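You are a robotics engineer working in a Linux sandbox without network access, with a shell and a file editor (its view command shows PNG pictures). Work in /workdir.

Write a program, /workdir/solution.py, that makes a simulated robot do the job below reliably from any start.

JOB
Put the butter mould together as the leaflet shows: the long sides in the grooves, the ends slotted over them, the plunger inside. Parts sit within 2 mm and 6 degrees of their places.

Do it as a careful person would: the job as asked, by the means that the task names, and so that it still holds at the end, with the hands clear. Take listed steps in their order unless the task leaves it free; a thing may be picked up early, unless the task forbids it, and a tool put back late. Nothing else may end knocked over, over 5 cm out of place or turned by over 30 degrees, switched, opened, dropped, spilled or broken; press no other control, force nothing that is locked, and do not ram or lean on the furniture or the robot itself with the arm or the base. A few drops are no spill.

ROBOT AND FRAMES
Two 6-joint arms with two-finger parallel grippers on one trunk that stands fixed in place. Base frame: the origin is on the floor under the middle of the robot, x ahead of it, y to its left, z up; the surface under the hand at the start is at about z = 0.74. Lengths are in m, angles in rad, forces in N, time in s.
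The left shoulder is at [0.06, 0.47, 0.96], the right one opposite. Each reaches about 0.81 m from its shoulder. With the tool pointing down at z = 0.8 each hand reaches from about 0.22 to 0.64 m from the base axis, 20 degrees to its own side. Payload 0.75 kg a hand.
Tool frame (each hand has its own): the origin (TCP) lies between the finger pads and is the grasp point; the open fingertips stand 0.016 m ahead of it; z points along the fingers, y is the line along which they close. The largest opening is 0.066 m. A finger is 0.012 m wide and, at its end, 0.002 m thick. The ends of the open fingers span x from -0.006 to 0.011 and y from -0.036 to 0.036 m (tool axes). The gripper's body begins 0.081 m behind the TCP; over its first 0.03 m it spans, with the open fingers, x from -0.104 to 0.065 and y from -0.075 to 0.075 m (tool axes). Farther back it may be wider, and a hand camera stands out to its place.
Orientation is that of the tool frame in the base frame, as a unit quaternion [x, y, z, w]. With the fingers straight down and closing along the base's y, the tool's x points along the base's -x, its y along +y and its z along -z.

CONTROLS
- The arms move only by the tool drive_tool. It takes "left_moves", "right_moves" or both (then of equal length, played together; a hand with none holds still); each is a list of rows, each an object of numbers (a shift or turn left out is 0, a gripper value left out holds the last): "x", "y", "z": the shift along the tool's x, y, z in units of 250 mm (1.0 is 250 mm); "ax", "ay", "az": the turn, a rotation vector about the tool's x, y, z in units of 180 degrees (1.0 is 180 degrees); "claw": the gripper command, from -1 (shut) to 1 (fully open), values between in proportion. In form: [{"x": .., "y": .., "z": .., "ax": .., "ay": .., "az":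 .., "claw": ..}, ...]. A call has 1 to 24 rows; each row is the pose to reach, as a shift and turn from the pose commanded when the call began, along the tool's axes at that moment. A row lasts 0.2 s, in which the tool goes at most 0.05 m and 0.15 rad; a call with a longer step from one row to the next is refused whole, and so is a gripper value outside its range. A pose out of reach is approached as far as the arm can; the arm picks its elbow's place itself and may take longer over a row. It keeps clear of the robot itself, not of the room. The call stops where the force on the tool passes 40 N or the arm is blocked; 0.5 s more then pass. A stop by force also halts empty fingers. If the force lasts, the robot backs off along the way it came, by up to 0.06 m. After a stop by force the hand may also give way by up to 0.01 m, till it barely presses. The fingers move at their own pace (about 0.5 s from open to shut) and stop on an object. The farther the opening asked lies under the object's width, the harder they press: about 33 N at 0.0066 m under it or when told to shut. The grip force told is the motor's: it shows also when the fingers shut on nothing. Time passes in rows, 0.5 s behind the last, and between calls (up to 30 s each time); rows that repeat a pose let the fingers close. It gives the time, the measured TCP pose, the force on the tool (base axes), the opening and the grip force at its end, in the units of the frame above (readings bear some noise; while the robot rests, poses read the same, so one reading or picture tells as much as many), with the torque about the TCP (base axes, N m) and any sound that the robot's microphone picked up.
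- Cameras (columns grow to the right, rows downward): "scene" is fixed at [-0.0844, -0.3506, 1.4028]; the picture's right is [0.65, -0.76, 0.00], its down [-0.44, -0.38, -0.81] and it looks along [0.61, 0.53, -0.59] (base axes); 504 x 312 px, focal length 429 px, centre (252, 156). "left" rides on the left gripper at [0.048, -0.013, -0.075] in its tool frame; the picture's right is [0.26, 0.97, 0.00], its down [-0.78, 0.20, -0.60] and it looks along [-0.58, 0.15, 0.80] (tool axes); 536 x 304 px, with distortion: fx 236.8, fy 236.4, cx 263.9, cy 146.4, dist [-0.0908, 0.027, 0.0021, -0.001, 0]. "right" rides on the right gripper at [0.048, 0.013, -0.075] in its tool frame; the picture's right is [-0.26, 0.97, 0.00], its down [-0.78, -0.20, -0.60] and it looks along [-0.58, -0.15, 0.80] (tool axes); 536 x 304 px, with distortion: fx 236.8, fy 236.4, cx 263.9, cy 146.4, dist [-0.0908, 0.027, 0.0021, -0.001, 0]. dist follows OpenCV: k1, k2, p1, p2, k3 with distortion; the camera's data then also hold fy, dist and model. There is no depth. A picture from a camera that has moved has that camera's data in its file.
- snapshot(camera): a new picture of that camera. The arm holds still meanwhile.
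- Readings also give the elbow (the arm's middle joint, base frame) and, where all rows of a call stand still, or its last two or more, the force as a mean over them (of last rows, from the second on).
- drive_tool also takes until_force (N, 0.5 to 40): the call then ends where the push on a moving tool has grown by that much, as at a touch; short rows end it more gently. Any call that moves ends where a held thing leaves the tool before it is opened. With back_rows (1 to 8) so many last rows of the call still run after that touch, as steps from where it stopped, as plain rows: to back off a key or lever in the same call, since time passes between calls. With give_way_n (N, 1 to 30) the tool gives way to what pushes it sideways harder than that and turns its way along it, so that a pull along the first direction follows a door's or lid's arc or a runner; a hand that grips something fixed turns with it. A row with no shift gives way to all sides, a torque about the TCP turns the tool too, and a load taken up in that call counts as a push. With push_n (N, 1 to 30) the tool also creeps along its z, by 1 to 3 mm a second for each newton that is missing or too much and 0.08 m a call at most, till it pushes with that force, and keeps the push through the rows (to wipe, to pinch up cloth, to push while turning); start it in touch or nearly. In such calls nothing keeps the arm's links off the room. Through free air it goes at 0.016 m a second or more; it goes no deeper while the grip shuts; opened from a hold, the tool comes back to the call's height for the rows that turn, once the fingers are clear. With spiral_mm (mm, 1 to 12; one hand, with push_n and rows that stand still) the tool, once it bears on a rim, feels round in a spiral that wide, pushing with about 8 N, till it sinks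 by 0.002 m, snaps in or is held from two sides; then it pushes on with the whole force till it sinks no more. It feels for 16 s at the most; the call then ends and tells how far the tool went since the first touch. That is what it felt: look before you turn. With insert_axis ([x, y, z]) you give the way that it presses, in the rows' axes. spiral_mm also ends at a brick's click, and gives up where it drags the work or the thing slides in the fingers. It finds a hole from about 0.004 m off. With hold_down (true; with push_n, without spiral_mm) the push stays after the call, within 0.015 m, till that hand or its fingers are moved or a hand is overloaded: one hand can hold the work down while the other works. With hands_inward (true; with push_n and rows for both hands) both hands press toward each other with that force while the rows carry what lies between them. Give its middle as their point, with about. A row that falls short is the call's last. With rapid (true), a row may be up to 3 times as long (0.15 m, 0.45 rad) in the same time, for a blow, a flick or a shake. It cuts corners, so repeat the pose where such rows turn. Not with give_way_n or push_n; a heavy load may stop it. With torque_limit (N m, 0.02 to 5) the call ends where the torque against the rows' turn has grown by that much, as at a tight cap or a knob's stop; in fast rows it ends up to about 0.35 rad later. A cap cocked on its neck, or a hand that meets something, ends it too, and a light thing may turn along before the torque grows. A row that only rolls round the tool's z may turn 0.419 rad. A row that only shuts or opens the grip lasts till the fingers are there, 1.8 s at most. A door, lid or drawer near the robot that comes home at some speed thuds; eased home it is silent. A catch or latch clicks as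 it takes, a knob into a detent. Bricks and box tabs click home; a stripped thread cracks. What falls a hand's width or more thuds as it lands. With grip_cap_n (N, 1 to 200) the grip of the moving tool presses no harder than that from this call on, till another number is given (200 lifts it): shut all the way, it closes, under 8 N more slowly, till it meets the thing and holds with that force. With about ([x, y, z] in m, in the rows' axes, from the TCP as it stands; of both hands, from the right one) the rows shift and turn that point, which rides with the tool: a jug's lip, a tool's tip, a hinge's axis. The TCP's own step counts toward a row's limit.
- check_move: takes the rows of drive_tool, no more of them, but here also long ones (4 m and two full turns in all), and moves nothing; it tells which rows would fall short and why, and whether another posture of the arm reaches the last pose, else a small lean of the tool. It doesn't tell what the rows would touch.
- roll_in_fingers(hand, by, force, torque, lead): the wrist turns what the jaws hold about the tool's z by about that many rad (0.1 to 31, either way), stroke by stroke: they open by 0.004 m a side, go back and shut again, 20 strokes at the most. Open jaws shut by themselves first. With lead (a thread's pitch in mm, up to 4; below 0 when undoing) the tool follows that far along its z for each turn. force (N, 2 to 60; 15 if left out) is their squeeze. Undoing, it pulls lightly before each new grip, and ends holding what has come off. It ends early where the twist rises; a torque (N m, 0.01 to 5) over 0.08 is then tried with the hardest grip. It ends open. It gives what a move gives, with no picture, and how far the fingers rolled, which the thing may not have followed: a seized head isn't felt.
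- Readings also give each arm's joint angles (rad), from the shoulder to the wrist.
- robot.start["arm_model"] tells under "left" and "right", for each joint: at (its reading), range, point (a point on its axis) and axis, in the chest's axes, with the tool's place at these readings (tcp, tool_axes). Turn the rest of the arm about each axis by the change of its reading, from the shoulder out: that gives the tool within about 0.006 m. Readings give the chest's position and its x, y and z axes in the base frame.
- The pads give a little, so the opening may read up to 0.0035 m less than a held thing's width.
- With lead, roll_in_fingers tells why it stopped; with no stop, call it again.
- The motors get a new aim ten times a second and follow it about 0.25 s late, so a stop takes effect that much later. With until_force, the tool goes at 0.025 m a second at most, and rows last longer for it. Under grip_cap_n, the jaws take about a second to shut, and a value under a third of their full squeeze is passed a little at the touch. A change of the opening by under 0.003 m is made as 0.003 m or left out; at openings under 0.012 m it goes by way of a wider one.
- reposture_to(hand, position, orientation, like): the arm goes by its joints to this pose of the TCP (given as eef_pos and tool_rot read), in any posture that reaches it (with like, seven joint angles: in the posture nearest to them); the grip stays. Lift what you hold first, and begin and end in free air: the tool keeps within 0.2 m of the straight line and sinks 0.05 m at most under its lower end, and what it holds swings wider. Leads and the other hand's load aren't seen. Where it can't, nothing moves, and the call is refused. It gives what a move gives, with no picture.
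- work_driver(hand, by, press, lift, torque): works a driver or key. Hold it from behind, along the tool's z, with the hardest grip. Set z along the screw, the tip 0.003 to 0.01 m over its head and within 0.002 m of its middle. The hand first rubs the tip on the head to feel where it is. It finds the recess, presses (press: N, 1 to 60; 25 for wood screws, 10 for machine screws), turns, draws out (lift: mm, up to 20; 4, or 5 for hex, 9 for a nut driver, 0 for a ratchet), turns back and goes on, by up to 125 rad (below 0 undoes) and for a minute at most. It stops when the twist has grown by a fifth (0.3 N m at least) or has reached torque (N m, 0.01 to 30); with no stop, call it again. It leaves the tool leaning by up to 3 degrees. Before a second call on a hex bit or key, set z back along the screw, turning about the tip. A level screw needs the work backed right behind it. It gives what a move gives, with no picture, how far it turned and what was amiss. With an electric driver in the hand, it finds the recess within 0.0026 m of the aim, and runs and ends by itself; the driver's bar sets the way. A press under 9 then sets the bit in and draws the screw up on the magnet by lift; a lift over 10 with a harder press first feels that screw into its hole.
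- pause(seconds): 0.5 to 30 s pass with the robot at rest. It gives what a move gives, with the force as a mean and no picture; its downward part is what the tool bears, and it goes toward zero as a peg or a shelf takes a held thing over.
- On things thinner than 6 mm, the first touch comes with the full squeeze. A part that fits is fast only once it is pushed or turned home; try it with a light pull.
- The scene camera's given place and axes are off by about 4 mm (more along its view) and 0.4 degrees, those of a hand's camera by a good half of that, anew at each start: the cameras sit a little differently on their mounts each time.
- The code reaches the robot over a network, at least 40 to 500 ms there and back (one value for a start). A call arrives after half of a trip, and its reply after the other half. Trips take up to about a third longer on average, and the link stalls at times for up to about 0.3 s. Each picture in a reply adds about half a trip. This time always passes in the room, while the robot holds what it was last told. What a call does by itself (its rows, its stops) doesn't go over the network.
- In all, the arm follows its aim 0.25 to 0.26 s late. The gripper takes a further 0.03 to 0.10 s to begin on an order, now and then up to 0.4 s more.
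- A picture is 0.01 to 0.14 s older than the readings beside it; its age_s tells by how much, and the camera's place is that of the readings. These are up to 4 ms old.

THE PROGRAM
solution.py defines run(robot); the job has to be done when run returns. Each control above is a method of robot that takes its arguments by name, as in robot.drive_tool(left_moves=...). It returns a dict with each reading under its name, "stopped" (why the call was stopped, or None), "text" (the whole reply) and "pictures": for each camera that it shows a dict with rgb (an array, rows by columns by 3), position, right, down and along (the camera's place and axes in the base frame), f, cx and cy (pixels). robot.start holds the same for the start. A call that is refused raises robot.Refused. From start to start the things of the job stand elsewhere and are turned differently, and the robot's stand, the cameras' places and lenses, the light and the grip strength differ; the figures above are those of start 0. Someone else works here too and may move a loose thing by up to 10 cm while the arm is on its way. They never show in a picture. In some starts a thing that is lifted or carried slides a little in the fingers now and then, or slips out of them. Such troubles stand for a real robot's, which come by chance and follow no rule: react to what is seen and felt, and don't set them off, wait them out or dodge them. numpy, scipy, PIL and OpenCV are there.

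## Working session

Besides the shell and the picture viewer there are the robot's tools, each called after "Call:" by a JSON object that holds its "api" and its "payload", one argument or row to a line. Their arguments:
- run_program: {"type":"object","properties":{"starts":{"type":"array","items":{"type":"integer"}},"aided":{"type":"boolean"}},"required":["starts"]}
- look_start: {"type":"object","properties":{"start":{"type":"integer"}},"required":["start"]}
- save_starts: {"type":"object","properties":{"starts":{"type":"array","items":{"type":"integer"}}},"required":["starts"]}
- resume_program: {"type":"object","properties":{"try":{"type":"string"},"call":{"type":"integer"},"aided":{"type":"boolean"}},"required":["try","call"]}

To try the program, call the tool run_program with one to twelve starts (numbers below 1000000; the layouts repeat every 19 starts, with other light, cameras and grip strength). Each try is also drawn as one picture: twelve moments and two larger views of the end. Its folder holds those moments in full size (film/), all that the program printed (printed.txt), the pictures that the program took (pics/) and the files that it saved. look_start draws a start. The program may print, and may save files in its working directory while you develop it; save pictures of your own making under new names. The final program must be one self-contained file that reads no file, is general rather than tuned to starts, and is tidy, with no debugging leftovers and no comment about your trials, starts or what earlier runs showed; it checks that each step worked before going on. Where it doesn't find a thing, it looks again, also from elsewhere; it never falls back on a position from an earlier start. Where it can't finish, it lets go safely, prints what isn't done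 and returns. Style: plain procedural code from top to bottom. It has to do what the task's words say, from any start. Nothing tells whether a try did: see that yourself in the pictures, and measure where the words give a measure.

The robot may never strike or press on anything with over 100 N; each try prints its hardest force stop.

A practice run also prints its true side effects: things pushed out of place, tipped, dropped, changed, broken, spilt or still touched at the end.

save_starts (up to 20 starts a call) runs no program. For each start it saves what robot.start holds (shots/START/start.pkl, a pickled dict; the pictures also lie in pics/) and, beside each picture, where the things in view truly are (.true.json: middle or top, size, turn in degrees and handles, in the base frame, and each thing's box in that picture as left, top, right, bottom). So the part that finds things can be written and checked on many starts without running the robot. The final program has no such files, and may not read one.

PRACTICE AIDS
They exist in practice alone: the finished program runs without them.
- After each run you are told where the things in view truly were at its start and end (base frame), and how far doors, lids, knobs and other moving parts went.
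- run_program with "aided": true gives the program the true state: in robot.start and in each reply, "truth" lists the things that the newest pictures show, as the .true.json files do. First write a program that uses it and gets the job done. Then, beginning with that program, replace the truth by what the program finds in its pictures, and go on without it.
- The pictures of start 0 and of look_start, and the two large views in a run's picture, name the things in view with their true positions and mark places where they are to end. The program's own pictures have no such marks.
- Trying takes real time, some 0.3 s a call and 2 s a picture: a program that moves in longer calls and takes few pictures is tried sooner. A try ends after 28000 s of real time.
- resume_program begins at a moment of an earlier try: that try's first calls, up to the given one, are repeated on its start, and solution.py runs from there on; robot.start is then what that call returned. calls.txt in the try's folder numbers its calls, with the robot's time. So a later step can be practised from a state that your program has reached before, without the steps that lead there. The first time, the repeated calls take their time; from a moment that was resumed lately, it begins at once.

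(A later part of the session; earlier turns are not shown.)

```bash
cd /workdir; cat src/p3.py
```

```text
# ---------------------------------------------------------------- the arms

SHOULDER = {"left": np.array([0.06, 0.47, 0.96]), "right": np.array([0.06, -0.47, 0.96])}
UPPER_ARM, FOREARM, HAND = 0.30594, 0.3, 0.2
REACH, WIDEST = 0.59, 66 * MM
TRAVEL_Z = 0.95

# What an arm's readings are off by: each joint's fixed offset, each joint's play (which changes with the posture),
# and the camera's mount. The last six belong to the thing that the arm is measuring itself against.
OFFSET, PLAY, MOUNT, ANCHOR = (slice(i, i + 6) for i in (0, 6, 12, 18))
PLAY_SPREAD = np.array([4, 4, 4, 5, 5, 5]) * 0.001


def tool_at(hand, joints):
    return (shift(*SHOULDER[hand]) @ turn("z", joints[0]) @ turn("y", joints[1]) @ shift(z=UPPER_ARM)
            @ turn("y", joints[2]) @ shift(z=FOREARM) @ turn("z", joints[3]) @ turn("y", joints[4])
            @ turn("z", joints[5]) @ shift(z=HAND))


def wrist_of(hand, tool):
    return tool[:3, 3] - HAND * tool[:3, 2] - SHOULDER[hand]


def joints_for(hand, tool, reach=0.605):
    """The joint angles for a tool pose; one that is too far out is drawn in level."""
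    x, y, z = wrist_of(hand, tool)
    out = min(np.hypot(x, y), np.sqrt(reach ** 2 - z ** 2))
    elbow = np.arccos((out ** 2 + z ** 2 - UPPER_ARM ** 2 - FOREARM ** 2) / (2 * UPPER_ARM * FOREARM))
    shoulder = np.arctan2(out, z) - np.arctan2(FOREARM * np.sin(elbow), UPPER_ARM + FOREARM * np.cos(elbow))
    waist = np.arctan2(y, x)
    rest = inv(turn("z", waist) @ turn("y", shoulder + elbow)) @ tool
    return np.r_[waist, shoulder, elbow, Rotation.from_matrix(rest[:3, :3]).as_euler("ZYZ")]


def read_tool(reply, hand):
    tool = shift(*reply[hand + "_eef_pos"])
    tool[:3, :3] = Rotation.from_quat(reply[hand + "_tool_rot"]).as_matrix()
    return tool


def make_arm(robot, hand):
    picture, tool = robot.start["pictures"][hand], read_tool(robot.start, hand)
    joints, opening = joints_for(hand, tool), robot.start[hand + "_grip_width"]
    mount, errors = inv(tool) @ camera_pose(picture), np.zeros(24)
    errors[MOUNT][:2] = find_camera_offset(make_view(picture), mount, opening)
    spread = spread_of([2.5 * DEG] * 6, PLAY_SPREAD, [0.8 * MM, 0.8 * MM, 2 * MM], [0.25 * DEG] * 3, [1] * 6)
    return {"robot": robot, "hand": hand, "mount": mount, "opening": opening, "joints": joints, "goal": joints,
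            "aim": joints, "side": np.zeros(6), "trim": np.zeros(6), "miss": np.zeros(6),
            "errors": errors, "spread": spread, "anchor": None, "seen_at": joints}


def play_kept(arm, joints):
    """How much of the play in the last picture is still there at these joint angles."""
    return np.exp(-norm(joints - arm["seen_at"]) / 0.6)


def reading_error(arm, joints):
    return arm["errors"][OFFSET] + play_kept(arm, joints) * arm["errors"][PLAY]


def true_tool(arm, which="joints"):
    """Where the tool truly is or, for "goal", where it was last sent."""
    return tool_at(arm["hand"], arm[which] + reading_error(arm, arm[which]))


def true_mount(arm):
    return arm["mount"] @ from_vector(arm["errors"][MOUNT])


def true_camera(arm):
    return true_tool(arm) @ true_mount(arm)


def goal_for(arm, tool):
    """What the joints have to read for the tool to truly be at this pose."""
    joints = joints_for(arm["hand"], tool, REACH + 3 * MM)
    return joints - reading_error(arm, joints - reading_error(arm, joints))


def trailing(arm, joints):
    """By how much the command has to lead the joints: gravity's sag, and friction against the last motion."""
    out = norm(wrist_of(arm["hand"], tool_at(arm["hand"], joints))[:2])
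    sag = np.array([0, -43 * out, -9, 0, 0, 0])
    friction = np.array([4, 25 * out, 7, 2.5, 2.5, 4.5])
    return 0.001 * (sag + friction * arm["side"]) + arm["trim"]


def take_readings(arm, reply):
    arm["joints"] = joints_for(arm["hand"], read_tool(reply, arm["hand"]))
    arm["opening"] = reply[arm["hand"] + "_grip_width"]
    if reply["stopped"]:
        arm["goal"] = arm["aim"] = arm["joints"]
        raise RuntimeError(f"the {arm['hand']} arm was stopped: {reply['stopped']}")


def drive(arm, goals, opening=None):
    """Leads the joints through the goals, one row each, or more where the step is long."""
    hand, aims = arm["hand"], [arm["aim"]]
    for goal in goals:
        arm["side"] = np.where(abs(goal - arm["goal"]) > 0.0002, np.sign(goal - arm["goal"]), arm["side"])
        arm["goal"] = goal
        last, aim = aims[-1], goal + trailing(arm, goal)
        distance, angle = apart(tool_at(hand, last), tool_at(hand, aim))
        count = int(max(distance / 0.035, angle / 0.11, abs(aim - last).max() / 0.12)) + 1
        aims += list(np.linspace(last, aim, count + 1)[1:])
    grip = {} if opening is None else {"claw": float(2 * opening / WIDEST - 1)}
    for first in range(1, len(aims), 24):
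        origin = inv(tool_at(hand, arm["aim"]))
        steps = [to_vector(origin @ tool_at(hand, aim)) / np.repeat([0.25, np.pi], 3) for aim in aims[first:][:24]]
        rows = [dict(zip(("x", "y", "z", "ax", "ay", "az"), step.tolist()), **grip) for step in steps]
        reply = arm["robot"].drive_tool(**{hand + "_moves": rows})
        arm["aim"] = aims[first + len(rows) - 1]
        take_readings(arm, reply)


def straight(arm, start, end, step):
    """Goals along the straight line between two tool poses."""
    vector = to_vector(inv(start) @ end)
    count = int(max(norm(vector[:3]), 0.1 * norm(vector[3:])) / step) + 1
    return [goal_for(arm, start @ from_vector(vector * i / count)) for i in range(1, count + 1)]


def move(arm, *tools, step=15 * MM):
    """Takes the tool through these poses on straight lines."""
    poses = (true_tool(arm, "goal"),) + tools
    drive(arm, [goal for start, end in zip(poses, tools) for goal in straight(arm, start, end, step)])


def raised(tool, height):
    return shift(z=max(height - tool[2, 3], 0)) @ tool


def travel(arm, tool, opening=None):
    """Up, across over everything on the table, and down to the pose."""
    start, over = true_tool(arm, "goal"), raised(tool, TRAVEL_Z)
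    up = straight(arm, start, raised(start, TRAVEL_Z), 25 * MM)
    drive(arm, up + [goal_for(arm, over)] + straight(arm, over, tool, 25 * MM), opening)


def settle(arm, tool, height=25 * MM):
    """Comes down on the pose with every joint moving, always the same way, so that friction acts the same."""
    goal = goal_for(arm, tool)
    run_up = goal_for(arm, shift(z=height) @ tool) - goal + np.array([20, 9, -20, 25, 15, 30]) * 0.001
    arm["trim"] = np.clip(arm["trim"] + 0.35 * arm["miss"], -0.03, 0.03)
    drive(arm, [goal + run_up * share for share in (1, 1, 1, 0.8, 0.6, 0.45, 0.3, 0.2, 0.1, 0, 0, 0, 0)])
    arm["miss"] = goal - arm["joints"]


def set_fingers(arm, opening):
    """Opens or shuts the fingers with the arm's command left as it is."""
    rows = [{"claw": float(2 * opening / WIDEST - 1)}] * 3
    take_readings(arm, arm["robot"].drive_tool(**{arm["hand"] + "_moves": rows}))


def relax(arm, lift=0.0):
    """Takes the load off a hand that presses on something, without moving it more than by the lift."""
    arm["goal"], arm["side"] = arm["joints"], np.zeros(6)
    drive(arm, [goal_for(arm, shift(z=lift) @ true_tool(arm)) if lift else arm["joints"]])


def renew_aim(arm):
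    """Sends the arm, in free air, to where it is already aimed, so that its command is known exactly again."""
    tool = tool_at(arm["hand"], arm["aim"])
    take_readings(arm, arm["robot"].reposture_to(hand=arm["hand"], position=tool[:3, 3].tolist(),
                                                 orientation=Rotation.from_matrix(tool[:3, :3]).as_quat().tolist()))
    arm["trim"] = arm["miss"] = np.zeros(6)


def park(arm):
    """Takes the hand up and back to its own side, out of the scene camera's way."""
    shoulder = SHOULDER[arm["hand"]]
    camera_outside = arm["robot"].start["pictures"]["scene"]["position"][1] / shoulder[1] > 1
    swing = -80 * DEG * np.sign(shoulder[1]) * camera_outside
    tool = shift(*shoulder) @ turn("z", swing) @ shift(0.27, 0, 0.04) @ HALF_TURN @ POINT_DOWN
    if apart(true_tool(arm), tool)[0] > 0.04:
        travel(arm, tool)
        renew_aim(arm)


# ---------------------------------------------------------------- what is where

def make_things():
    """Each thing's pose is given in the frame of what it is on: the table (None), another thing or a camera."""
    things = {name: {"kind": kind, "on": None, "pose": None} for name, kind in
              (("base", "base"), ("long rack", "block"), ("end rack", "block"), ("plunger", "plunger"))}
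    for kind in ("long", "end"):
        for number, side in ((1, 1), (2, -1)):
            things[f"{kind} {number}"] = {"kind": kind, "on": kind + " rack",
                                          "pose": shift(0, side * RACK_Y, RACK_FLOOR)}
    return things


def pose_of(cell, name):
    thing = cell["things"][name]
    if thing["on"] in cell["arms"]:
        return true_camera(cell["arms"][thing["on"]]) @ thing["pose"]
    return thing["pose"] if thing["on"] is None else pose_of(cell, thing["on"]) @ thing["pose"]


def things_on(cell, holder):
    return [name for name, thing in cell["things"].items() if thing["on"] == holder and thing["pose"] is not None]


def shape_of(cell, name, without=None):
    """The thing's shape together with what stands on it."""
    kind = cell["things"][name]["kind"]
    load = [cell["things"][other] for other in things_on(cell, name) if other != without]
    if kind == "base":
        filled = [np.sign(thing["pose"][1, 3]) for thing in load if thing["kind"] == "long"]
        own = base_shape([side * GROOVE_Y for side in (1, -1) if side not in filled])
    else:
        own = SHAPES[kind]
    return join((own, np.eye(4)), *[(SHAPES[thing["kind"]], thing["pose"]) for thing in load])


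def bodies_around(cell, name, camera):
    """All else that is known, as (shape, pose in the camera's frame)."""
    names = [other for holder in (None, "left", "right") for other in things_on(cell, holder) if other != name]
    return [(shape_of(cell, other, name), inv(camera) @ pose_of(cell, other)) for other in names]


# ---------------------------------------------------------------- looking

def take_view(arm):
    picture = arm["robot"].snapshot(camera=arm["hand"])["pictures"][arm["hand"]]
    arm["joints"] = joints_for(arm["hand"], camera_pose(picture) @ inv(arm["mount"]))
    kept = np.ones(24)
    kept[PLAY] = play_kept(arm, arm["joints"])
    arm["errors"] *= kept
    arm["spread"] *= np.outer(kept, kept)
    arm["spread"][PLAY, PLAY] += spread_of(PLAY_SPREAD) * (1.1 - kept[PLAY] ** 2)
    arm["seen_at"] = arm["joints"]
    view = make_view(picture)
    hide_fingers(view, inv(true_mount(arm)), arm["opening"])
    return view


def loosen(arm, name, distance, angle):
    """Lets the arm's next measurements find the thing about that far from where it was."""
    if arm["anchor"] != name:
        arm["spread"][ANCHOR], arm["spread"][:, ANCHOR], arm["anchor"] = 0, 0, name
        arm["spread"][ANCHOR, ANCHOR] = spread_of(0, 0, 0.2 * MM, 0.05 * DEG, 0.05 * DEG, 0)
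    arm["spread"][ANCHOR, ANCHOR] += spread_of(distance, distance, 0, 0, 0, angle)


def expected_sight(arm, errors, pose):
    """The thing's pose in the camera's frame, given the arm's errors, and how it changes with each of them."""
    def sight(errors):
        tool = tool_at(arm["hand"], arm["joints"] + errors[OFFSET] + errors[PLAY])
        return inv(tool @ arm["mount"] @ from_vector(errors[MOUNT])) @ pose @ from_vector(errors[ANCHOR])

    seen = sight(errors)
    return seen, np.array([to_vector(inv(seen) @ sight(errors + nudge)) for nudge in 1e-6 * np.eye(24)]).T / 1e-6


def calibrate(arm, thing, fit):
    """A Kalman update of the arm's errors and of the thing's pose from where the picture shows the thing."""
    errors = arm["errors"]
    for _ in range(3):
        seen, slope = expected_sight(arm, errors, thing["pose"])
        spread = slope @ arm["spread"] @ slope.T
        gain = arm["spread"] @ slope.T @ inv(spread)
        errors = arm["errors"] + gain @ (to_vector(inv(seen) @ fit["pose"]) + slope @ (errors - arm["errors"]))
    rest = np.eye(24) - gain @ slope
    arm["spread"] = rest @ arm["spread"] @ rest.T + gain @ fit["spread"] @ gain.T
    pose = thing["pose"] @ from_vector(errors[ANCHOR])
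    thing["pose"] = pose @ shift(z=(TABLE_Z - pose[2, 3]))
    arm["errors"] = np.r_[errors[:ANCHOR.start], np.zeros(6)]


def centre_fingers(arm, point):
    """A Kalman update of the camera's mount from a point, in the camera's frame, midway between the fingers."""
    def aside(errors):
        return carry(arm["mount"] @ from_vector(errors[MOUNT]), point)[1]

    slope = np.array([aside(arm["errors"] + nudge) - aside(arm["errors"]) for nudge in 1e-6 * np.eye(24)]) / 1e-6
    gain = arm["spread"] @ slope / (slope @ arm["spread"] @ slope + (0.2 * MM) ** 2)
    gain[ANCHOR] = 0
    arm["errors"] = arm["errors"] - gain * aside(arm["errors"])
    rest = np.eye(24) - np.outer(gain, slope)
    arm["spread"] = rest @ arm["spread"] @ rest.T + np.outer(gain, gain) * (0.2 * MM) ** 2


def fit_thing(cell, arm, view, name, start=None):
    guess, slope = expected_sight(arm, arm["errors"], cell["things"][name]["pose"])
    spread = slope @ arm["spread"] @ slope.T
    fit = fit_edges(view, shape_of(cell, name), guess, spread, bodies_around(cell, name, true_camera(arm)),
                    start=start)
    off = to_vector(inv(guess) @ fit["pose"])
    fit["surprise"] = np.sqrt(off @ inv(spread) @ off)
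    fit["merit"] = fit["match"] * (fit["support"] > 20 and fit["surprise"] < 5)
    return fit


def sight(cell, arm, view, name):
    """Measures a thing on the table in this view, also if it has been moved. Tells whether it was found."""
    thing = cell["things"][name]
    if arm["anchor"] != name:
        loosen(arm, name, 8 * MM, 2 * DEG)
    fit = fit_thing(cell, arm, view, name)
    if fit["merit"] < 0.87:
        camera, shape = true_camera(arm), shape_of(cell, name)
        others = bodies_around(cell, name, camera)
        before, spread = thing["pose"], arm["spread"].copy()
        near = search_near(view, camera, colour_evidence(view, others), shape, before, np.arange(-12, 13, 4) * DEG, 50)
        fit = max(fit, fit_thing(cell, arm, view, name, inv(camera) @ near[1]), key=lambda fit: fit["merit"])
        if fit["merit"] < 0.75:
            loosen(arm, name, 0.2, 1.0)
            for _, pose in [near] + search_table(view, camera, shape, others)[:2]:
                thing["pose"] = pose if abs(wrap(yaw_of(pose) - yaw_of(before))) < np.pi / 2 else pose @ HALF_TURN
                fit = fit_thing(cell, arm, view, name)
                if fit["merit"] > 0.8:
                    break
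            else:
                thing["pose"], arm["spread"] = before, spread
                return False
    calibrate(arm, thing, fit)
    return True


def measure_part(cell, arm, view, name, spread):
    """Fits one part by itself. Gives the fit, with the part's pose in the camera's frame."""
    camera = true_camera(arm)
    fit = fit_edges(view, SHAPES[cell["things"][name]["kind"]], inv(camera) @ pose_of(cell, name), spread,
                    bodies_around(cell, name, camera))
    fit["good"] = fit["match"] > 0.55 and fit["support"] > 15
    return fit


def search_view(cell, view, camera, name, least_match):
    """Looks for a thing anywhere on the table in this view. Tells whether it was found."""
    thing, shape, others = cell["things"][name], shape_of(cell, name), bodies_around(cell, name, camera)
    for score, pose in search_table(view, camera, shape, others)[:2]:
        reach = max(3, 4 * MM * view["focal"] / norm(pose[:3, 3] - camera[:3, 3]))
        fit = fit_edges(view, shape, inv(camera) @ pose, spread_of(0.01, 0.01, 0.003, 0.02, 0.02, 0.1), others,
                        (reach, reach, 3, 2.5, 2))
        if score > 0.35 and fit["match"] > least_match:
            pose = camera @ fit["pose"]
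            known = 0 if thing["pose"] is None else yaw_of(thing["pose"])
            thing["pose"] = on_table(*pose[:2, 3], known + wrap(yaw_of(pose) - known, np.pi))
            return True
    return False


def survey(cell, names):
    """Looks for these things with the scene camera."""
    for arm in cell["arms"].values():
        park(arm)
    picture = cell["robot"].snapshot(camera="scene")["pictures"]["scene"]
    view = make_view(picture)
    for name in names:
        search_view(cell, view, camera_pose(picture), name, 0.55)


def facing(arm, pose):
    """The pose, or the same turned by half, whichever has its x axis toward the arm's shoulder."""
    return pose if pose[:2, 0] @ (SHOULDER[arm["hand"]] - pose[:3, 3])[:2] > 0 else pose @ HALF_TURN


def reaches(arm, tool, rise=0.0):
    return norm(wrist_of(arm["hand"], shift(z=rise) @ tool)) < REACH


def viewpoint(arm, point, heading, distance):
    """A tool pose that shows the point clear of the fingers, from the heading's side as far as the arm allows."""
    x, y, _ = SHOULDER[arm["hand"]] - point
    for share in (1, 0.75, 0.5, 0.25, 0):
        for lean in np.arange(0, 46 - 30 * share, 5) * DEG:
            tool = turn("z", np.arctan2(y, x) + share * wrap(heading - np.arctan2(y, x))) @ POINT_DOWN
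            tool = tool @ turn("y", -lean)
            tool[:3, 3] = point - carry(tool @ arm["mount"], distance * np.array([0, -0.12, 0.99]))
            if reaches(arm, tool):
                return tool
    return tool


def other_arm(cell, arm):
    return cell["arms"]["right" if arm["hand"] == "left" else "left"]


def view_from_above(cell, arm, point, distance, swing=0.0):
    """Takes a picture of the point, from the shoulder's side or so far round from there."""
    x, y, _ = SHOULDER[arm["hand"]] - point
    park(other_arm(cell, arm))
    travel(arm, viewpoint(arm, point, np.arctan2(y, x) + swing, distance))
    return take_view(arm)


def sweep(cell, name):
    """Looks for a thing all over the table with the hands' cameras."""
    for hand, x, y in (("left", 0.5, 0.15), ("left", 0.52, 0.55), ("right", 0.55, -0.15), ("left", 0.36, 0.3),
                       ("right", 0.38, -0.05), ("left", 0.6, 0.35)):
        arm = cell["arms"][hand]
        view = view_from_above(cell, arm, np.array([x, y, TABLE_Z]), 0.36)
        if search_view(cell, view, true_camera(arm), name, 0.75):
            return
    raise RuntimeError(f"the {name} wasn't found")


def look_at(cell, arm, name):
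    """Measures a thing with the hand's camera. Looks again if it has moved, and from elsewhere if it isn't there."""
    for swing, distance in ((0, 0.24), (0.7, 0.3), (-0.7, 0.3), (0, 0.24)):
        expected = pose_of(cell, name)[:3, 3]
        view = view_from_above(cell, arm, expected + [0, 0, 0.03], distance, swing)
        if sight(cell, arm, view, name) and norm(pose_of(cell, name)[:3, 3] - expected) < 20 * MM:
            return
    cell["things"][name]["lost"] = True
    raise RuntimeError(f"the {name} isn't where it was")


def locate(cell, name):
    """Makes sure that the thing's place is known well enough to go and look at it."""
    thing = cell["things"][name]
    if thing["pose"] is None or thing.pop("lost", False):
        sweep(cell, name)
```

```bash
cd /workdir; cat src/p4.py; cat dev/dbg.py dev/build.sh dev/sum.py
```

```text
# ---------------------------------------------------------------- handling the parts

GRIPS = {"long": shift(20 * MM, 0, LONG_HEIGHT - 8 * MM), "end": shift(z=END_HEIGHT - 8 * MM),
         "plunger": shift(z=KNOB_Z)}
WIDTHS = {"long": THICK, "end": THICK, "plunger": 28 * MM}
# Middle, width and gripping height of the strip between a groove and the outer side.
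RIMS = {"base": (53.3 * MM, 28.5 * MM, 33 * MM), "block": (41.8 * MM, 16.5 * MM, 29 * MM)}
ACROSS = turn("z", np.pi / 2)
# The places on the base, and how far above its place each kind of part meets the mouth that it goes into.
PLACES = {"long": [shift(0, side * GROOVE_Y, BASE_TOP - GROOVE_DEPTH) for side in (1, -1)],
          "end": [shift(side * NOTCH_X, 0, BASE_TOP) @ ACROSS for side in (1, -1)],
          "plunger": [shift(z=BASE_TOP)]}
MOUTHS = {"long": GROOVE_DEPTH, "end": 53 * MM, "plunger": 53 * MM}
# How far a part may be out of line before it is lowered: along it, across it, and turned.
ALLOWED = {"long": np.array([0.6 * MM, 0.35 * MM, 0.25 * DEG]), "end": np.array([0.6 * MM, 0.5 * MM, 0.4 * DEG]),
           "plunger": np.array([0.4 * MM, 0.6 * MM, 0.4 * DEG])}


def put_on(cell, name, holder, pose):
    """Notes that the part is at this pose now, on that holder."""
    if holder in cell["arms"]:
        pose = inv(true_camera(cell["arms"][holder])) @ pose
    elif holder:
        pose = inv(pose_of(cell, holder)) @ pose
    cell["things"][name].update(on=holder, pose=pose)


def grip_on(cell, arm, name):
    """The tool's pose in the frame of the part that it holds."""
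    return inv(true_mount(arm) @ cell["things"][name]["pose"])


def clearance(cell, name, pose):
    """How far the thing would be from all else on the table at this pose."""
    own = carry(pose, shape_of(cell, name)["points"][::5])[:, :2]
    rest = np.vstack([carry(pose_of(cell, other), shape_of(cell, other)["points"][::5])[:, :2]
                      for other in things_on(cell, None) if other != name])
    return norm(own[:, None] - rest, axis=2).min()


def plan_grip(arm, pose, grip, most=36 * DEG, rise=30 * MM):
    """The tool's pose in the part's frame, leaning along the part as little as the arm's reach allows; or None."""
    for lean in np.arange(0, most + DEG, 3 * DEG):
        tool = inv(pose) @ facing(arm, pose) @ grip @ POINT_DOWN @ turn("y", -lean)
        if reaches(arm, pose @ tool, rise):
            return tool
    return None


def plan_part_grip(arm, kind, pose, most=36 * DEG):
    """The plunger's round knob can be taken from any side, but best with the fingers in line with its plate."""
    if kind != "plunger":
        return plan_grip(arm, pose, GRIPS[kind], most)
    x, y, _ = SHOULDER[arm["hand"]] - pose[:3, 3]
    for swivel, limit in ((ACROSS, min(most, 9 * DEG)), (turn("z", np.arctan2(y, x) - yaw_of(pose)), most)):
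        grip = plan_grip(arm, pose @ swivel, GRIPS[kind], limit)
        if grip is not None:
            return swivel @ grip
    return None


def close_in(cell, arm, name, grip, opening, sideways=2 * MM):
    """Brings the open hand down to the grip on a thing on the table, measuring the thing again on the way."""
    planned = pose_of(cell, name)
    travel(arm, shift(z=55 * MM) @ planned @ grip, opening)
    for attempt in range(12):
        if not sight(cell, arm, take_view(arm), name) or apart(pose_of(cell, name), planned)[0] > 12 * MM:
            raise RuntimeError(f"the {name} has moved")
        target = pose_of(cell, name) @ grip
        off = to_vector(inv(target) @ true_tool(arm))
        if norm(off[:3]) < (2 + 0.1 * attempt) * MM and abs(off[1]) < sideways and norm(off[3:]) < 1.2 * DEG:
            return
        settle(arm, target, 30 * MM)
    raise RuntimeError(f"the hand didn't get to its place at the {name}")


def let_go(arm, opening):
    relax(arm)
    set_fingers(arm, opening)
    move(arm, true_tool(arm, "goal") @ shift(z=-45 * MM), step=10 * MM)


def holds(cell, arm, name):
    return abs(arm["opening"] - WIDTHS[cell["things"][name]["kind"]]) < 4 * MM


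def check_hold(cell, arm, view, name, least=1.5 * MM):
    """Measures the part in the fingers again, and takes that up if it has slid by more than the least."""
    thing = cell["things"][name]
    if not holds(cell, arm, name):
        raise RuntimeError(f"the {name} isn't in the fingers")
    axes = np.kron(np.eye(2), grip_on(cell, arm, name)[:3, :3])
    fit = measure_part(cell, arm, view, name, axes @ spread_of(MM, MM, MM, 0.7 * DEG, DEG, 0.7 * DEG) @ axes.T)
    points = SHAPES[thing["kind"]]["points"]
    if fit["good"] and norm(carry(fit["pose"], points) - carry(thing["pose"], points), axis=1).max() > least:
        thing["pose"] = fit["pose"]
    return fit["good"]


def pick_up(cell, arm, name, grip):
    thing = cell["things"][name]
    holder, width = thing["on"] or name, WIDTHS[thing["kind"]]
    close_in(cell, arm, holder, (thing["pose"] if thing["on"] else np.eye(4)) @ grip, width + 26 * MM)
    in_tool = inv(true_tool(arm)) @ pose_of(cell, name)
    in_tool = shift(y=-carry(in_tool, grip[:3, 3])[1]) @ in_tool
    set_fingers(arm, 0)
    if not holds(cell, arm, name):
        raise RuntimeError(f"the fingers missed the {name}")
    put_on(cell, name, arm["hand"], true_tool(arm) @ in_tool)


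def lift(cell, arm, name):
    """Lifts the part clear and measures how it sits in the fingers."""
    thing = cell["things"][name]
    move(arm, shift(z=40 * MM) @ true_tool(arm, "goal"), step=8 * MM)
    if check_hold(cell, arm, take_view(arm), name, 0) and thing["kind"] != "plunger":
        centre_fingers(arm, carry(thing["pose"], grip_on(cell, arm, name)[:3, 3] * [1, 0, 1]))


def drag(cell, arm, name, fits, farthest, widest_turn):
    """Takes the base or a draining block by its rim and draws it, as little as will do, to where fits(pose)."""
    pose = pose_of(cell, name)
    middle, width, height = RIMS[cell["things"][name]["kind"]]
    rim = shift(y=middle * np.sign(pose[:2, 1] @ (SHOULDER[arm["hand"]] - pose[:3, 3])[:2]))
    grips = (plan_grip(arm, pose @ rim, shift(along, 0, height), most)
             for along, most in ((0, 0), (20 * MM, 0), (35 * MM, 36 * DEG)))
    grip = next((rim @ grip for grip in grips if grip is not None), None)
    x, y, _ = SHOULDER[arm["hand"]] - pose[:3, 3]
    room = min(clearance(cell, name, pose) - 2 * MM, 25 * MM)
    moves = [(far, way, twist) for far in np.arange(0, farthest + MM, 10 * MM) for way in np.arange(-60, 61, 20) * DEG
             for twist in np.arange(-widest_turn, widest_turn + DEG, 5 * DEG)]
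    for far, way, twist in sorted(moves, key=lambda move: move[0] + 0.002 * abs(move[1]) + 0.1 * abs(move[2])):
        step = far * np.array([np.cos(np.arctan2(y, x) + way), np.sin(np.arctan2(y, x) + way)])
        path = [shift(*step * share) @ pose @ turn("z", twist * share) for share in (0.25, 0.5, 0.75, 1)]
        if grip is not None and fits(path[-1]) and min(clearance(cell, name, spot) for spot in path) > room:
            break
    else:
        raise RuntimeError(f"the {name} can't be brought within reach")
    close_in(cell, arm, name, grip, width + 7 * MM)
    set_fingers(arm, 0)
    if abs(arm["opening"] - width) > 4 * MM:
        raise RuntimeError(f"the fingers missed the {name}")
    held = inv(true_tool(arm)) @ pose_of(cell, name)
    move(arm, path[-1] @ inv(pose) @ true_tool(arm, "goal"), step=8 * MM)
    pose = true_tool(arm) @ held
    cell["things"][name]["pose"] = on_table(*pose[:2, 3], yaw_of(pose))
    loosen(arm, name, 5 * MM, 2 * DEG)
    let_go(arm, width + 7 * MM)


def stand_aside(cell, arm, name):
    """Stands the held part on a free spot, from which the left hand can take it straight down."""
    kind, grip = cell["things"][name]["kind"], grip_on(cell, arm, name)
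    best = (-1, None)
    for x in np.arange(0.30, 0.47, 0.02):
        for y in np.arange(-0.1, 0.7, 0.025):
            heading = np.arctan2(SHOULDER[arm["hand"]][1] - y, SHOULDER[arm["hand"]][0] - x)
            for swing in (0, 0.6, -0.6):
                spot = on_table(x, y, heading + swing - yaw_of(grip))
                if reaches(arm, spot @ grip, 0.06) and reaches(cell["arms"]["left"], spot @ GRIPS[kind] @ POINT_DOWN, 0.1):
                    merit = min(clearance(cell, name, spot), 0.08) - 0.01 * abs(swing) - 0.02 * norm((spot - true_tool(arm))[:2, 3])
                    best = max(best, (merit, spot), key=lambda item: item[0])
    spot = best[1]
    travel(arm, shift(z=30 * MM) @ spot @ grip)
    check_hold(cell, arm, take_view(arm), name)
    grip = grip_on(cell, arm, name)
    settle(arm, shift(z=5 * MM) @ spot @ grip)
    move(arm, shift(z=-10 * MM) @ true_tool(arm, "goal"), step=2 * MM)
    pose = pose_of(cell, name)
    put_on(cell, name, None, on_table(*pose[:2, 3], yaw_of(pose)))
    let_go(arm, WIDTHS[kind] + 30 * MM)


def take(cell, name):
    """Picks the part up with a hand that reaches it; if none does, draws its draining block nearer."""
    thing, arm = cell["things"][name], cell["arms"]["left"]
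    kind, holder = thing["kind"], thing["on"] or name
    locate(cell, holder)
    pose = pose_of(cell, name)
    if plan_part_grip(arm, kind, shift(y=-10 * MM) @ pose, 18 * DEG) is None and pose[1, 3] < 0.05:
        arm = cell["arms"]["right"]
    look_at(cell, arm, holder)
    grip = plan_part_grip(arm, kind, pose_of(cell, name))
    if grip is not None:
        pick_up(cell, arm, name, grip)
        lift(cell, arm, name)
    elif holder != name:
        drag(cell, arm, holder, lambda spot: plan_part_grip(arm, kind, spot @ thing["pose"], 30 * DEG) is not None,
             40 * MM, 20 * DEG)


def fetch(cell, name):
    """Gets the part into the left hand, with the fingers nearly straight down on it."""
    thing = cell["things"][name]
    for _ in range(8):
        arm = cell["arms"].get(thing["on"])
        if arm is None:
            take(cell, name)
        elif arm["hand"] == "left" and grip_on(cell, arm, name)[2, 2] < -np.cos(22 * DEG):
            return
        else:
            stand_aside(cell, arm, name)
    raise RuntimeError(f"the {name} is out of reach")


# ---------------------------------------------------------------- putting the mould together

def base_in_reach(arm, pose, spare=0.0):
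    """Whether the arm reaches all the places straight down, with the base at this pose."""
    away = pose[:3, 3] - SHOULDER[arm["hand"]]
    pose = shift(*spare * away[:2] / norm(away[:2])) @ pose
    return all(reaches(arm, facing(arm, pose @ place) @ GRIPS[kind] @ POINT_DOWN, MOUTHS[kind] + 35 * MM)
               for kind in PLACES for place in PLACES[kind])


def bring_base(cell):
    """Draws the base nearer if the left hand can't work all over it."""
    left = cell["arms"]["left"]
    locate(cell, "base")
    for _ in range(4):
        look_at(cell, left, "base")
        if base_in_reach(left, pose_of(cell, "base"), 4 * MM):
            return
        drag(cell, left, "base", lambda pose: base_in_reach(left, pose, 20 * MM), 0.25, 0)
    raise RuntimeError("the base is out of reach")


def misplacement(place, pose):
    """The shift and turn of a part from its place; both ways round are alike."""
    pose = inv(place) @ pose
    return to_vector(pose if pose[0, 0] > 0 else pose @ HALF_TURN)


def fitted(cell, kind):
    return [name for name in things_on(cell, "base") if cell["things"][name]["kind"] == kind]


def held_off_place(cell, name, place):
    return misplacement(pose_of(cell, "base") @ place, pose_of(cell, name))


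def measure_work(cell, arm, name):
    """Measures the base and the held part in one picture."""
    view, expected = take_view(arm), pose_of(cell, "base")
    if not sight(cell, arm, view, "base") or apart(pose_of(cell, "base"), expected)[0] > 15 * MM:
        raise RuntimeError("the base has moved")
    check_hold(cell, arm, view, name)


def mouth_of(cell, name, place):
    """The place, moved to suit the parts already on the base, and turned the way the left hand gets at it."""
    def middle(kind):
        return np.mean([cell["things"][part]["pose"][:2, 3] for part in fitted(cell, kind)], axis=0)

    kind, base = cell["things"][name]["kind"], pose_of(cell, "base")
    if kind != "long":
        place = shift(middle("long" if kind == "end" else "end")[0], middle("long")[1]) @ place
    tool = base @ place @ grip_on(cell, cell["arms"]["left"], name)
    return place if tool[:2, 0] @ (SHOULDER["left"] - tool[:3, 3])[:2] > 0 else place @ HALF_TURN


def tool_over(cell, name, mouth, height):
    """Where the left tool has to be for its part to stand so high over the mouth."""
    rise = shift(z=MOUTHS[cell["things"][name]["kind"]] + height)
    return pose_of(cell, "base") @ mouth @ rise @ grip_on(cell, cell["arms"]["left"], name)


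def line_up(cell, name, mouth):
    """Brings the held part to rest just over its mouth, again and again till it is well in line."""
    arm, allowed = cell["arms"]["left"], ALLOWED[cell["things"][name]["kind"]]
    for count in range(12):
        settle(arm, tool_over(cell, name, mouth, 2.5 * MM))
        limit = allowed * (1 + 0.12 * count)
        if count == 0 or (abs(held_off_place(cell, name, mouth))[[0, 1, 5]] < 1.4 * limit).all():
            measure_work(cell, arm, name)
            say("HOVER", count, held_off_place(cell, name, mouth) / np.repeat([MM, DEG], 3))
            if (abs(held_off_place(cell, name, mouth))[[0, 1, 5]] < limit).all():
                return


def lower_in(cell, name, mouth):
    """Lowers the held part in short steps till it is held up. Gives how high over its place it is then."""
    arm = cell["arms"]["left"]
    height = aim = held_off_place(cell, name, mouth)[2]
    while height - aim < 3.5 * MM and aim > -3 * MM:
        move(arm, shift(z=-4 * MM) @ true_tool(arm, "goal"), step=2.1 * MM)
        height, aim = held_off_place(cell, name, mouth)[2], aim - 4 * MM
        say("DOWN %.1f" % (aim / MM), held_off_place(cell, name, mouth) / np.repeat([MM, DEG], 3))
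    return height


def fit_in(cell, name, place):
    """Puts the part that the left hand holds into its place."""
    arm, kind, mouth = cell["arms"]["left"], cell["things"][name]["kind"], mouth_of(cell, name, place)
    park(cell["arms"]["right"])
    for back, height, go in ((60 * MM, 70 * MM, travel), (50 * MM, 20 * MM, settle)):
        tool = tool_over(cell, name, mouth, height)
        go(arm, shift(*back * tool[:2, 0]) @ tool)
        measure_work(cell, arm, name)
    for attempt in range(8):
        if not reaches(arm, tool_over(cell, name, mouth, 25 * MM)):
            stand_aside(cell, arm, name)
            raise RuntimeError(f"the place of the {name} is out of reach")
        line_up(cell, name, mouth)
        height = lower_in(cell, name, mouth)
        say("SEAT", name, attempt, "%.1f" % (height / MM))
        loosen(arm, "base", 2 * MM, 0.5 * DEG)
        if height < 4 * MM:
            put_on(cell, name, "base", pose_of(cell, "base") @ place @ shift(*held_off_place(cell, name, place)[:2]))
            let_go(arm, WIDTHS[kind] + 24 * MM)
            return
        move(arm, shift(z=MOUTHS[kind] + 20 * MM - height) @ true_tool(arm, "goal"), step=5 * MM)
        measure_work(cell, arm, name)
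    raise RuntimeError(f"the {name} didn't go in")


def place_of(cell, name):
    thing = cell["things"][name]
    return min(PLACES[thing["kind"]], key=lambda place: norm(place[:2, 3] - thing["pose"][:2, 3]))


def inspect(cell):
    """Measures the parts against the base from two sides. Gives how far the middle of each is off its place."""
    arm, names = cell["arms"]["left"], things_on(cell, "base")
    found = {name: [] for name in names}
    for swing in (-45 * DEG, 45 * DEG):
        view = view_from_above(cell, arm, pose_of(cell, "base")[:3, 3] + [0, 0, 0.04], 0.19, swing)
        if not sight(cell, arm, view, "base"):
            raise RuntimeError("the base has moved")
        base = inv(true_camera(arm)) @ pose_of(cell, "base")
        parts = [(SHAPES[cell["things"][name]["kind"]], base @ cell["things"][name]["pose"]) for name in names]
        base = fit_edges(view, base_shape([]), base, spread_of(MM, MM, 0.1 * MM, 0.05 * DEG, 0.05 * DEG, DEG), parts,
                         (4, 4, 3, 2.5))["pose"]
        for name in names:
            fit = measure_part(cell, arm, view, name, spread_of(1.5 * MM, 1.5 * MM, 0.3 * MM, 0.3 * DEG, 0.2 * DEG, DEG))
            off = misplacement(base @ place_of(cell, name), fit["pose"])
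            found[name].append((off, inv(fit["spread"]), fit["match"]))
            say("VIEW", name, "%.2f" % fit["match"], off / np.repeat([MM, DEG], 3))
    offs = {}
    for name, fits in found.items():
        off = np.linalg.solve(sum(weight for _, weight, _ in fits), sum(weight @ off for off, weight, _ in fits))
        cell["things"][name]["pose"] = place_of(cell, name) @ shift(*off[:2])
        offs[name] = off
        say("INSPECT", name, off / np.repeat([MM, DEG], 3), fmt(cell["things"][name]["pose"]))
    return offs


def empty_places(cell):
    """The places still to be filled, in the leaflet's order."""
    return [(kind, place) for kind in PLACES for place in PLACES[kind]
            if not any(place_of(cell, name) is place for name in fitted(cell, kind))]


def next_part(cell, kind):
    """Of the loose parts of this kind, one that is off its draining block already, else the nearer one."""
    names = [name for name, thing in cell["things"].items() if thing["kind"] == kind and thing["on"] != "base"]
    for name in names:
        if cell["things"][name]["on"] != kind + " rack":
            return name
    locate(cell, kind + " rack")
    return min(names, key=lambda name: min(norm(pose_of(cell, name)[:3, 3] - point) for point in SHOULDER.values()))


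def assemble(cell):
    if not things_on(cell, "left"):
        bring_base(cell)
    while empty_places(cell):
        kind, place = empty_places(cell)[0]
        name = next_part(cell, kind)
        fetch(cell, name)
        fit_in(cell, name, place)
        inspect(cell)


def recover(cell):
    """Notes what the hands have lost, frees the empty ones, and lifts both clear."""
    reply = cell["robot"].pause(seconds=1)
    for arm in cell["arms"].values():
        take_readings(arm, reply)
        for name in things_on(cell, arm["hand"]):
            if not holds(cell, arm, name):
                cell["things"][name].update(on=None, pose=None)
                raise SystemError("dropped " + name)
        if not things_on(cell, arm["hand"]):
            set_fingers(arm, min(arm["opening"] + 8 * MM, WIDEST))
        relax(arm)
        move(arm, raised(true_tool(arm), TRAVEL_Z))
        renew_aim(arm)


def run(robot):
    cell = {"robot": robot, "things": make_things(), "arms": {hand: make_arm(robot, hand) for hand in SHOULDER}}
    survey(cell, ["base", "long rack", "end rack", "plunger"])
    for _ in range(6):
        try:
            assemble(cell)
            break
        except (RuntimeError, robot.Refused) as trouble:
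            print(trouble); say("TROUBLE", trouble)
            recover(cell)
    park(cell["arms"]["left"])


# ======== development hooks
import pickle, time, traceback, os
np.set_printoptions(linewidth=200, suppress=True, precision=2)
DBG = {"n": 0, "calls": 0, "log": [], "fits": [], "cell": None, "t0": time.process_time()}
def fmt(pose):
    v = to_vector(pose); return "[%.1f %.1f %.1f | %.2f %.2f %.2f]" % (*v[:3] / MM, *v[3:] / DEG)
_out = open("dbg.txt", "w")
def say(*a): print("c%d p%d" % (DBG["calls"], DBG["n"]), *a, flush=True, file=_out)
class Spy:
    def __init__(s, r): s.r = r; s.start = r.start; s.Refused = r.Refused
    def __getattr__(s, k):
        def f(**a):
            DBG["calls"] += 1
            o = getattr(s.r, k)(**a)
            DBG["reply"] = o
            if k == "snapshot":
                DBG["n"] += 1; DBG["truth"] = o.get("truth")
            elif o.get("stopped"): say("STOP", o["stopped"], o["left_eef_pos"], o["right_eef_pos"])
            return o
        return f
_make_view = make_view
def make_view(picture):
    v = _make_view(picture)
    DBG["log"].append({"n": DBG["n"], "call": DBG["calls"], "picture": picture, "fits": []}); DBG["view"] = v
    return v
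_hide = hide_fingers
def hide_fingers(view, tool, opening):
    DBG["log"][-1]["fingers"] = (tool, opening); _hide(view, tool, opening)
_fit_edges = fit_edges
def fit_edges(view, shape, guess, spread, others, *a, **k):
    f = _fit_edges(view, shape, guess, spread, others, *a, **k)
    small = lambda s: {k: (v.astype(np.float32) if k != "stuff" else v) for k, v in s.items()}
    DBG["log"][-1]["fits"].append(dict(shape=small(shape), guess=guess, spread=spread, a=a, k=k, fit=f,
                                       others=[({"boxes": s["boxes"], "stuff": s["stuff"]}, p) for s, p in others]))
    return f
_sight = sight
def sight(cell, arm, view, name):
    before = cell["things"][name]["pose"]; n = len(DBG["log"][-1]["fits"])
    ok = _sight(cell, arm, view, name); F = DBG["log"][-1]["fits"][n:]; f = F[-1]["fit"]
    say("sight", arm["hand"], name, "ok" if ok else "FAILED", "fits", len(F), "m%.2f s%.0f z%.1f" % (f["match"], f["support"], f.get("surprise", 0)),
        "moved", fmt(inv(before) @ cell["things"][name]["pose"]), "sd", " ".join("%.2f" % v for v in np.sqrt(np.diag(f["spread"])) / np.repeat([MM, DEG], 3)))
    return ok
_measure_part = measure_part
def measure_part(cell, arm, view, name, spread):
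    g = inv(true_camera(arm)) @ pose_of(cell, name); f = _measure_part(cell, arm, view, name, spread)
    say("part", name, "ok" if f["good"] else "FAILED", "m%.2f s%.0f" % (f["match"], f["support"]), "moved", fmt(inv(g) @ f["pose"]), "sd", " ".join("%.2f" % v for v in np.sqrt(np.diag(f["spread"])) / np.repeat([MM, DEG], 3)), truth_error(cell, name))
    return f
NAMES = {"long": "long mould side", "end": "short mould end", "plunger": "butter mould plunger", "base": "butter mould base"}
def truth_error(cell, name):
    kind = cell["things"][name]["kind"]; T = DBG.get("truth") or []
    if isinstance(T, dict): T = T.get("things", [])
    c = carry(pose_of(cell, name), np.array([0, 0, {"long": .03, "end": .0263, "plunger": .043, "base": .011}[kind]]))
    T = [t for t in T if t["name"] == NAMES[kind]]
    if not T: return ""
    t = min(T, key=lambda t: norm(t["centre"] - c)); return "true-est %s tilt %s" % (np.round((t["centre"] - c) / MM), t.get("tilt"))
_make_arm = make_arm
def make_arm(robot, hand):
    DBG[hand] = _make_arm(robot, hand); return DBG[hand]
_run = run
def run(robot):
    try: _run(Spy(robot))
    finally:
        for h in ("left", "right"):
            if h in DBG: e = DBG[h]["errors"]; say(h, "offsets", e[OFFSET] / DEG, "mount", e[MOUNT] / np.repeat([MM, DEG], 3))
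        print("cpu %.0f s, pictures %d" % (time.process_time() - DBG["t0"], DBG["n"]))
        pickle.dump(DBG["log"], open("log.pkl", "wb"))
# checkpoints: runs/X/state.pkl = list of (calls, label, args, cell)
import copy
DBG["states"] = []
def checkpoint(cell, label, *args):
    c = copy.deepcopy({k: ({h: {a: b for a, b in arm.items() if a != "robot"} for h, arm in v.items()} if k == "arms" else v) for k, v in cell.items() if k != "robot"})
    DBG["states"].append((DBG["calls"], label, args, c)); say("CHECKPOINT", label, *[a for a in args if isinstance(a, str)])
    pickle.dump(DBG["states"], open("state.pkl", "wb"))
def restore(robot, rundir, call):
    _, label, args, cell = [s for s in pickle.load(open("/workdir/runs/%s/state.pkl" % rundir, "rb")) if s[0] == call][0]
    cell["robot"] = robot; DBG["calls"] = call
    for h, arm in cell["arms"].items(): arm["robot"] = robot; DBG[h] = arm
    return cell, args
def _mark(name):
    old = globals()[name]
    def new(cell, *a): checkpoint(cell, name, *a); return old(cell, *a)
    globals()[name] = new
for _n in ("fetch", "fit_in", "recover", "inspect"):
    if _n in globals(): _mark(_n)
#!/bin/sh
# build.sh [final | testfile]
cd /workdir
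if [ "$1" = final ]; then cat src/p1.py src/p2.py src/p3.py src/p4.py > solution.py
else cat src/p1.py src/p2.py src/p3.py src/p4.py $1 dev/dbg.py > solution.py; fi
python -c "compile(open('solution.py').read(),'s','exec')" && wc -l solution.py
"sum.py runprefix : one block per try"
import sys,glob,re
for d in sorted(glob.glob('/workdir/runs/%s_start*'%sys.argv[1]),key=lambda d:int(d.split('start')[1])):
    L=open(d+'/dbg.txt').read().splitlines();out=[];last={}
    for l in L:
        w=l.split()
        if w[2]=='SEAT': out.append(w[3][0]+w[-1])
        if w[2] in('TROUBLE','STOP','NOTE'): out.append('<%s %s>'%(w[0],' '.join(w[3:])[:70]))
        if w[2]=='INSPECT': m=re.findall(r'\[(.*?)\]',l); v=[float(x) for x in m[0].split()]; last[' '.join(l.split('INSPECT')[1].split('[')[0].split())]=v
    err=[l for l in open(d+'/printed.txt').read().splitlines() if 'Error' in l]
    print(d.split('/')[-1],L[-1].split()[0],' '.join(out),'|',' '.join('%s(%.1f,%.1f)'%(k[0],v[0],v[1]) for k,v in last.items()),err[-1:] or '')
```

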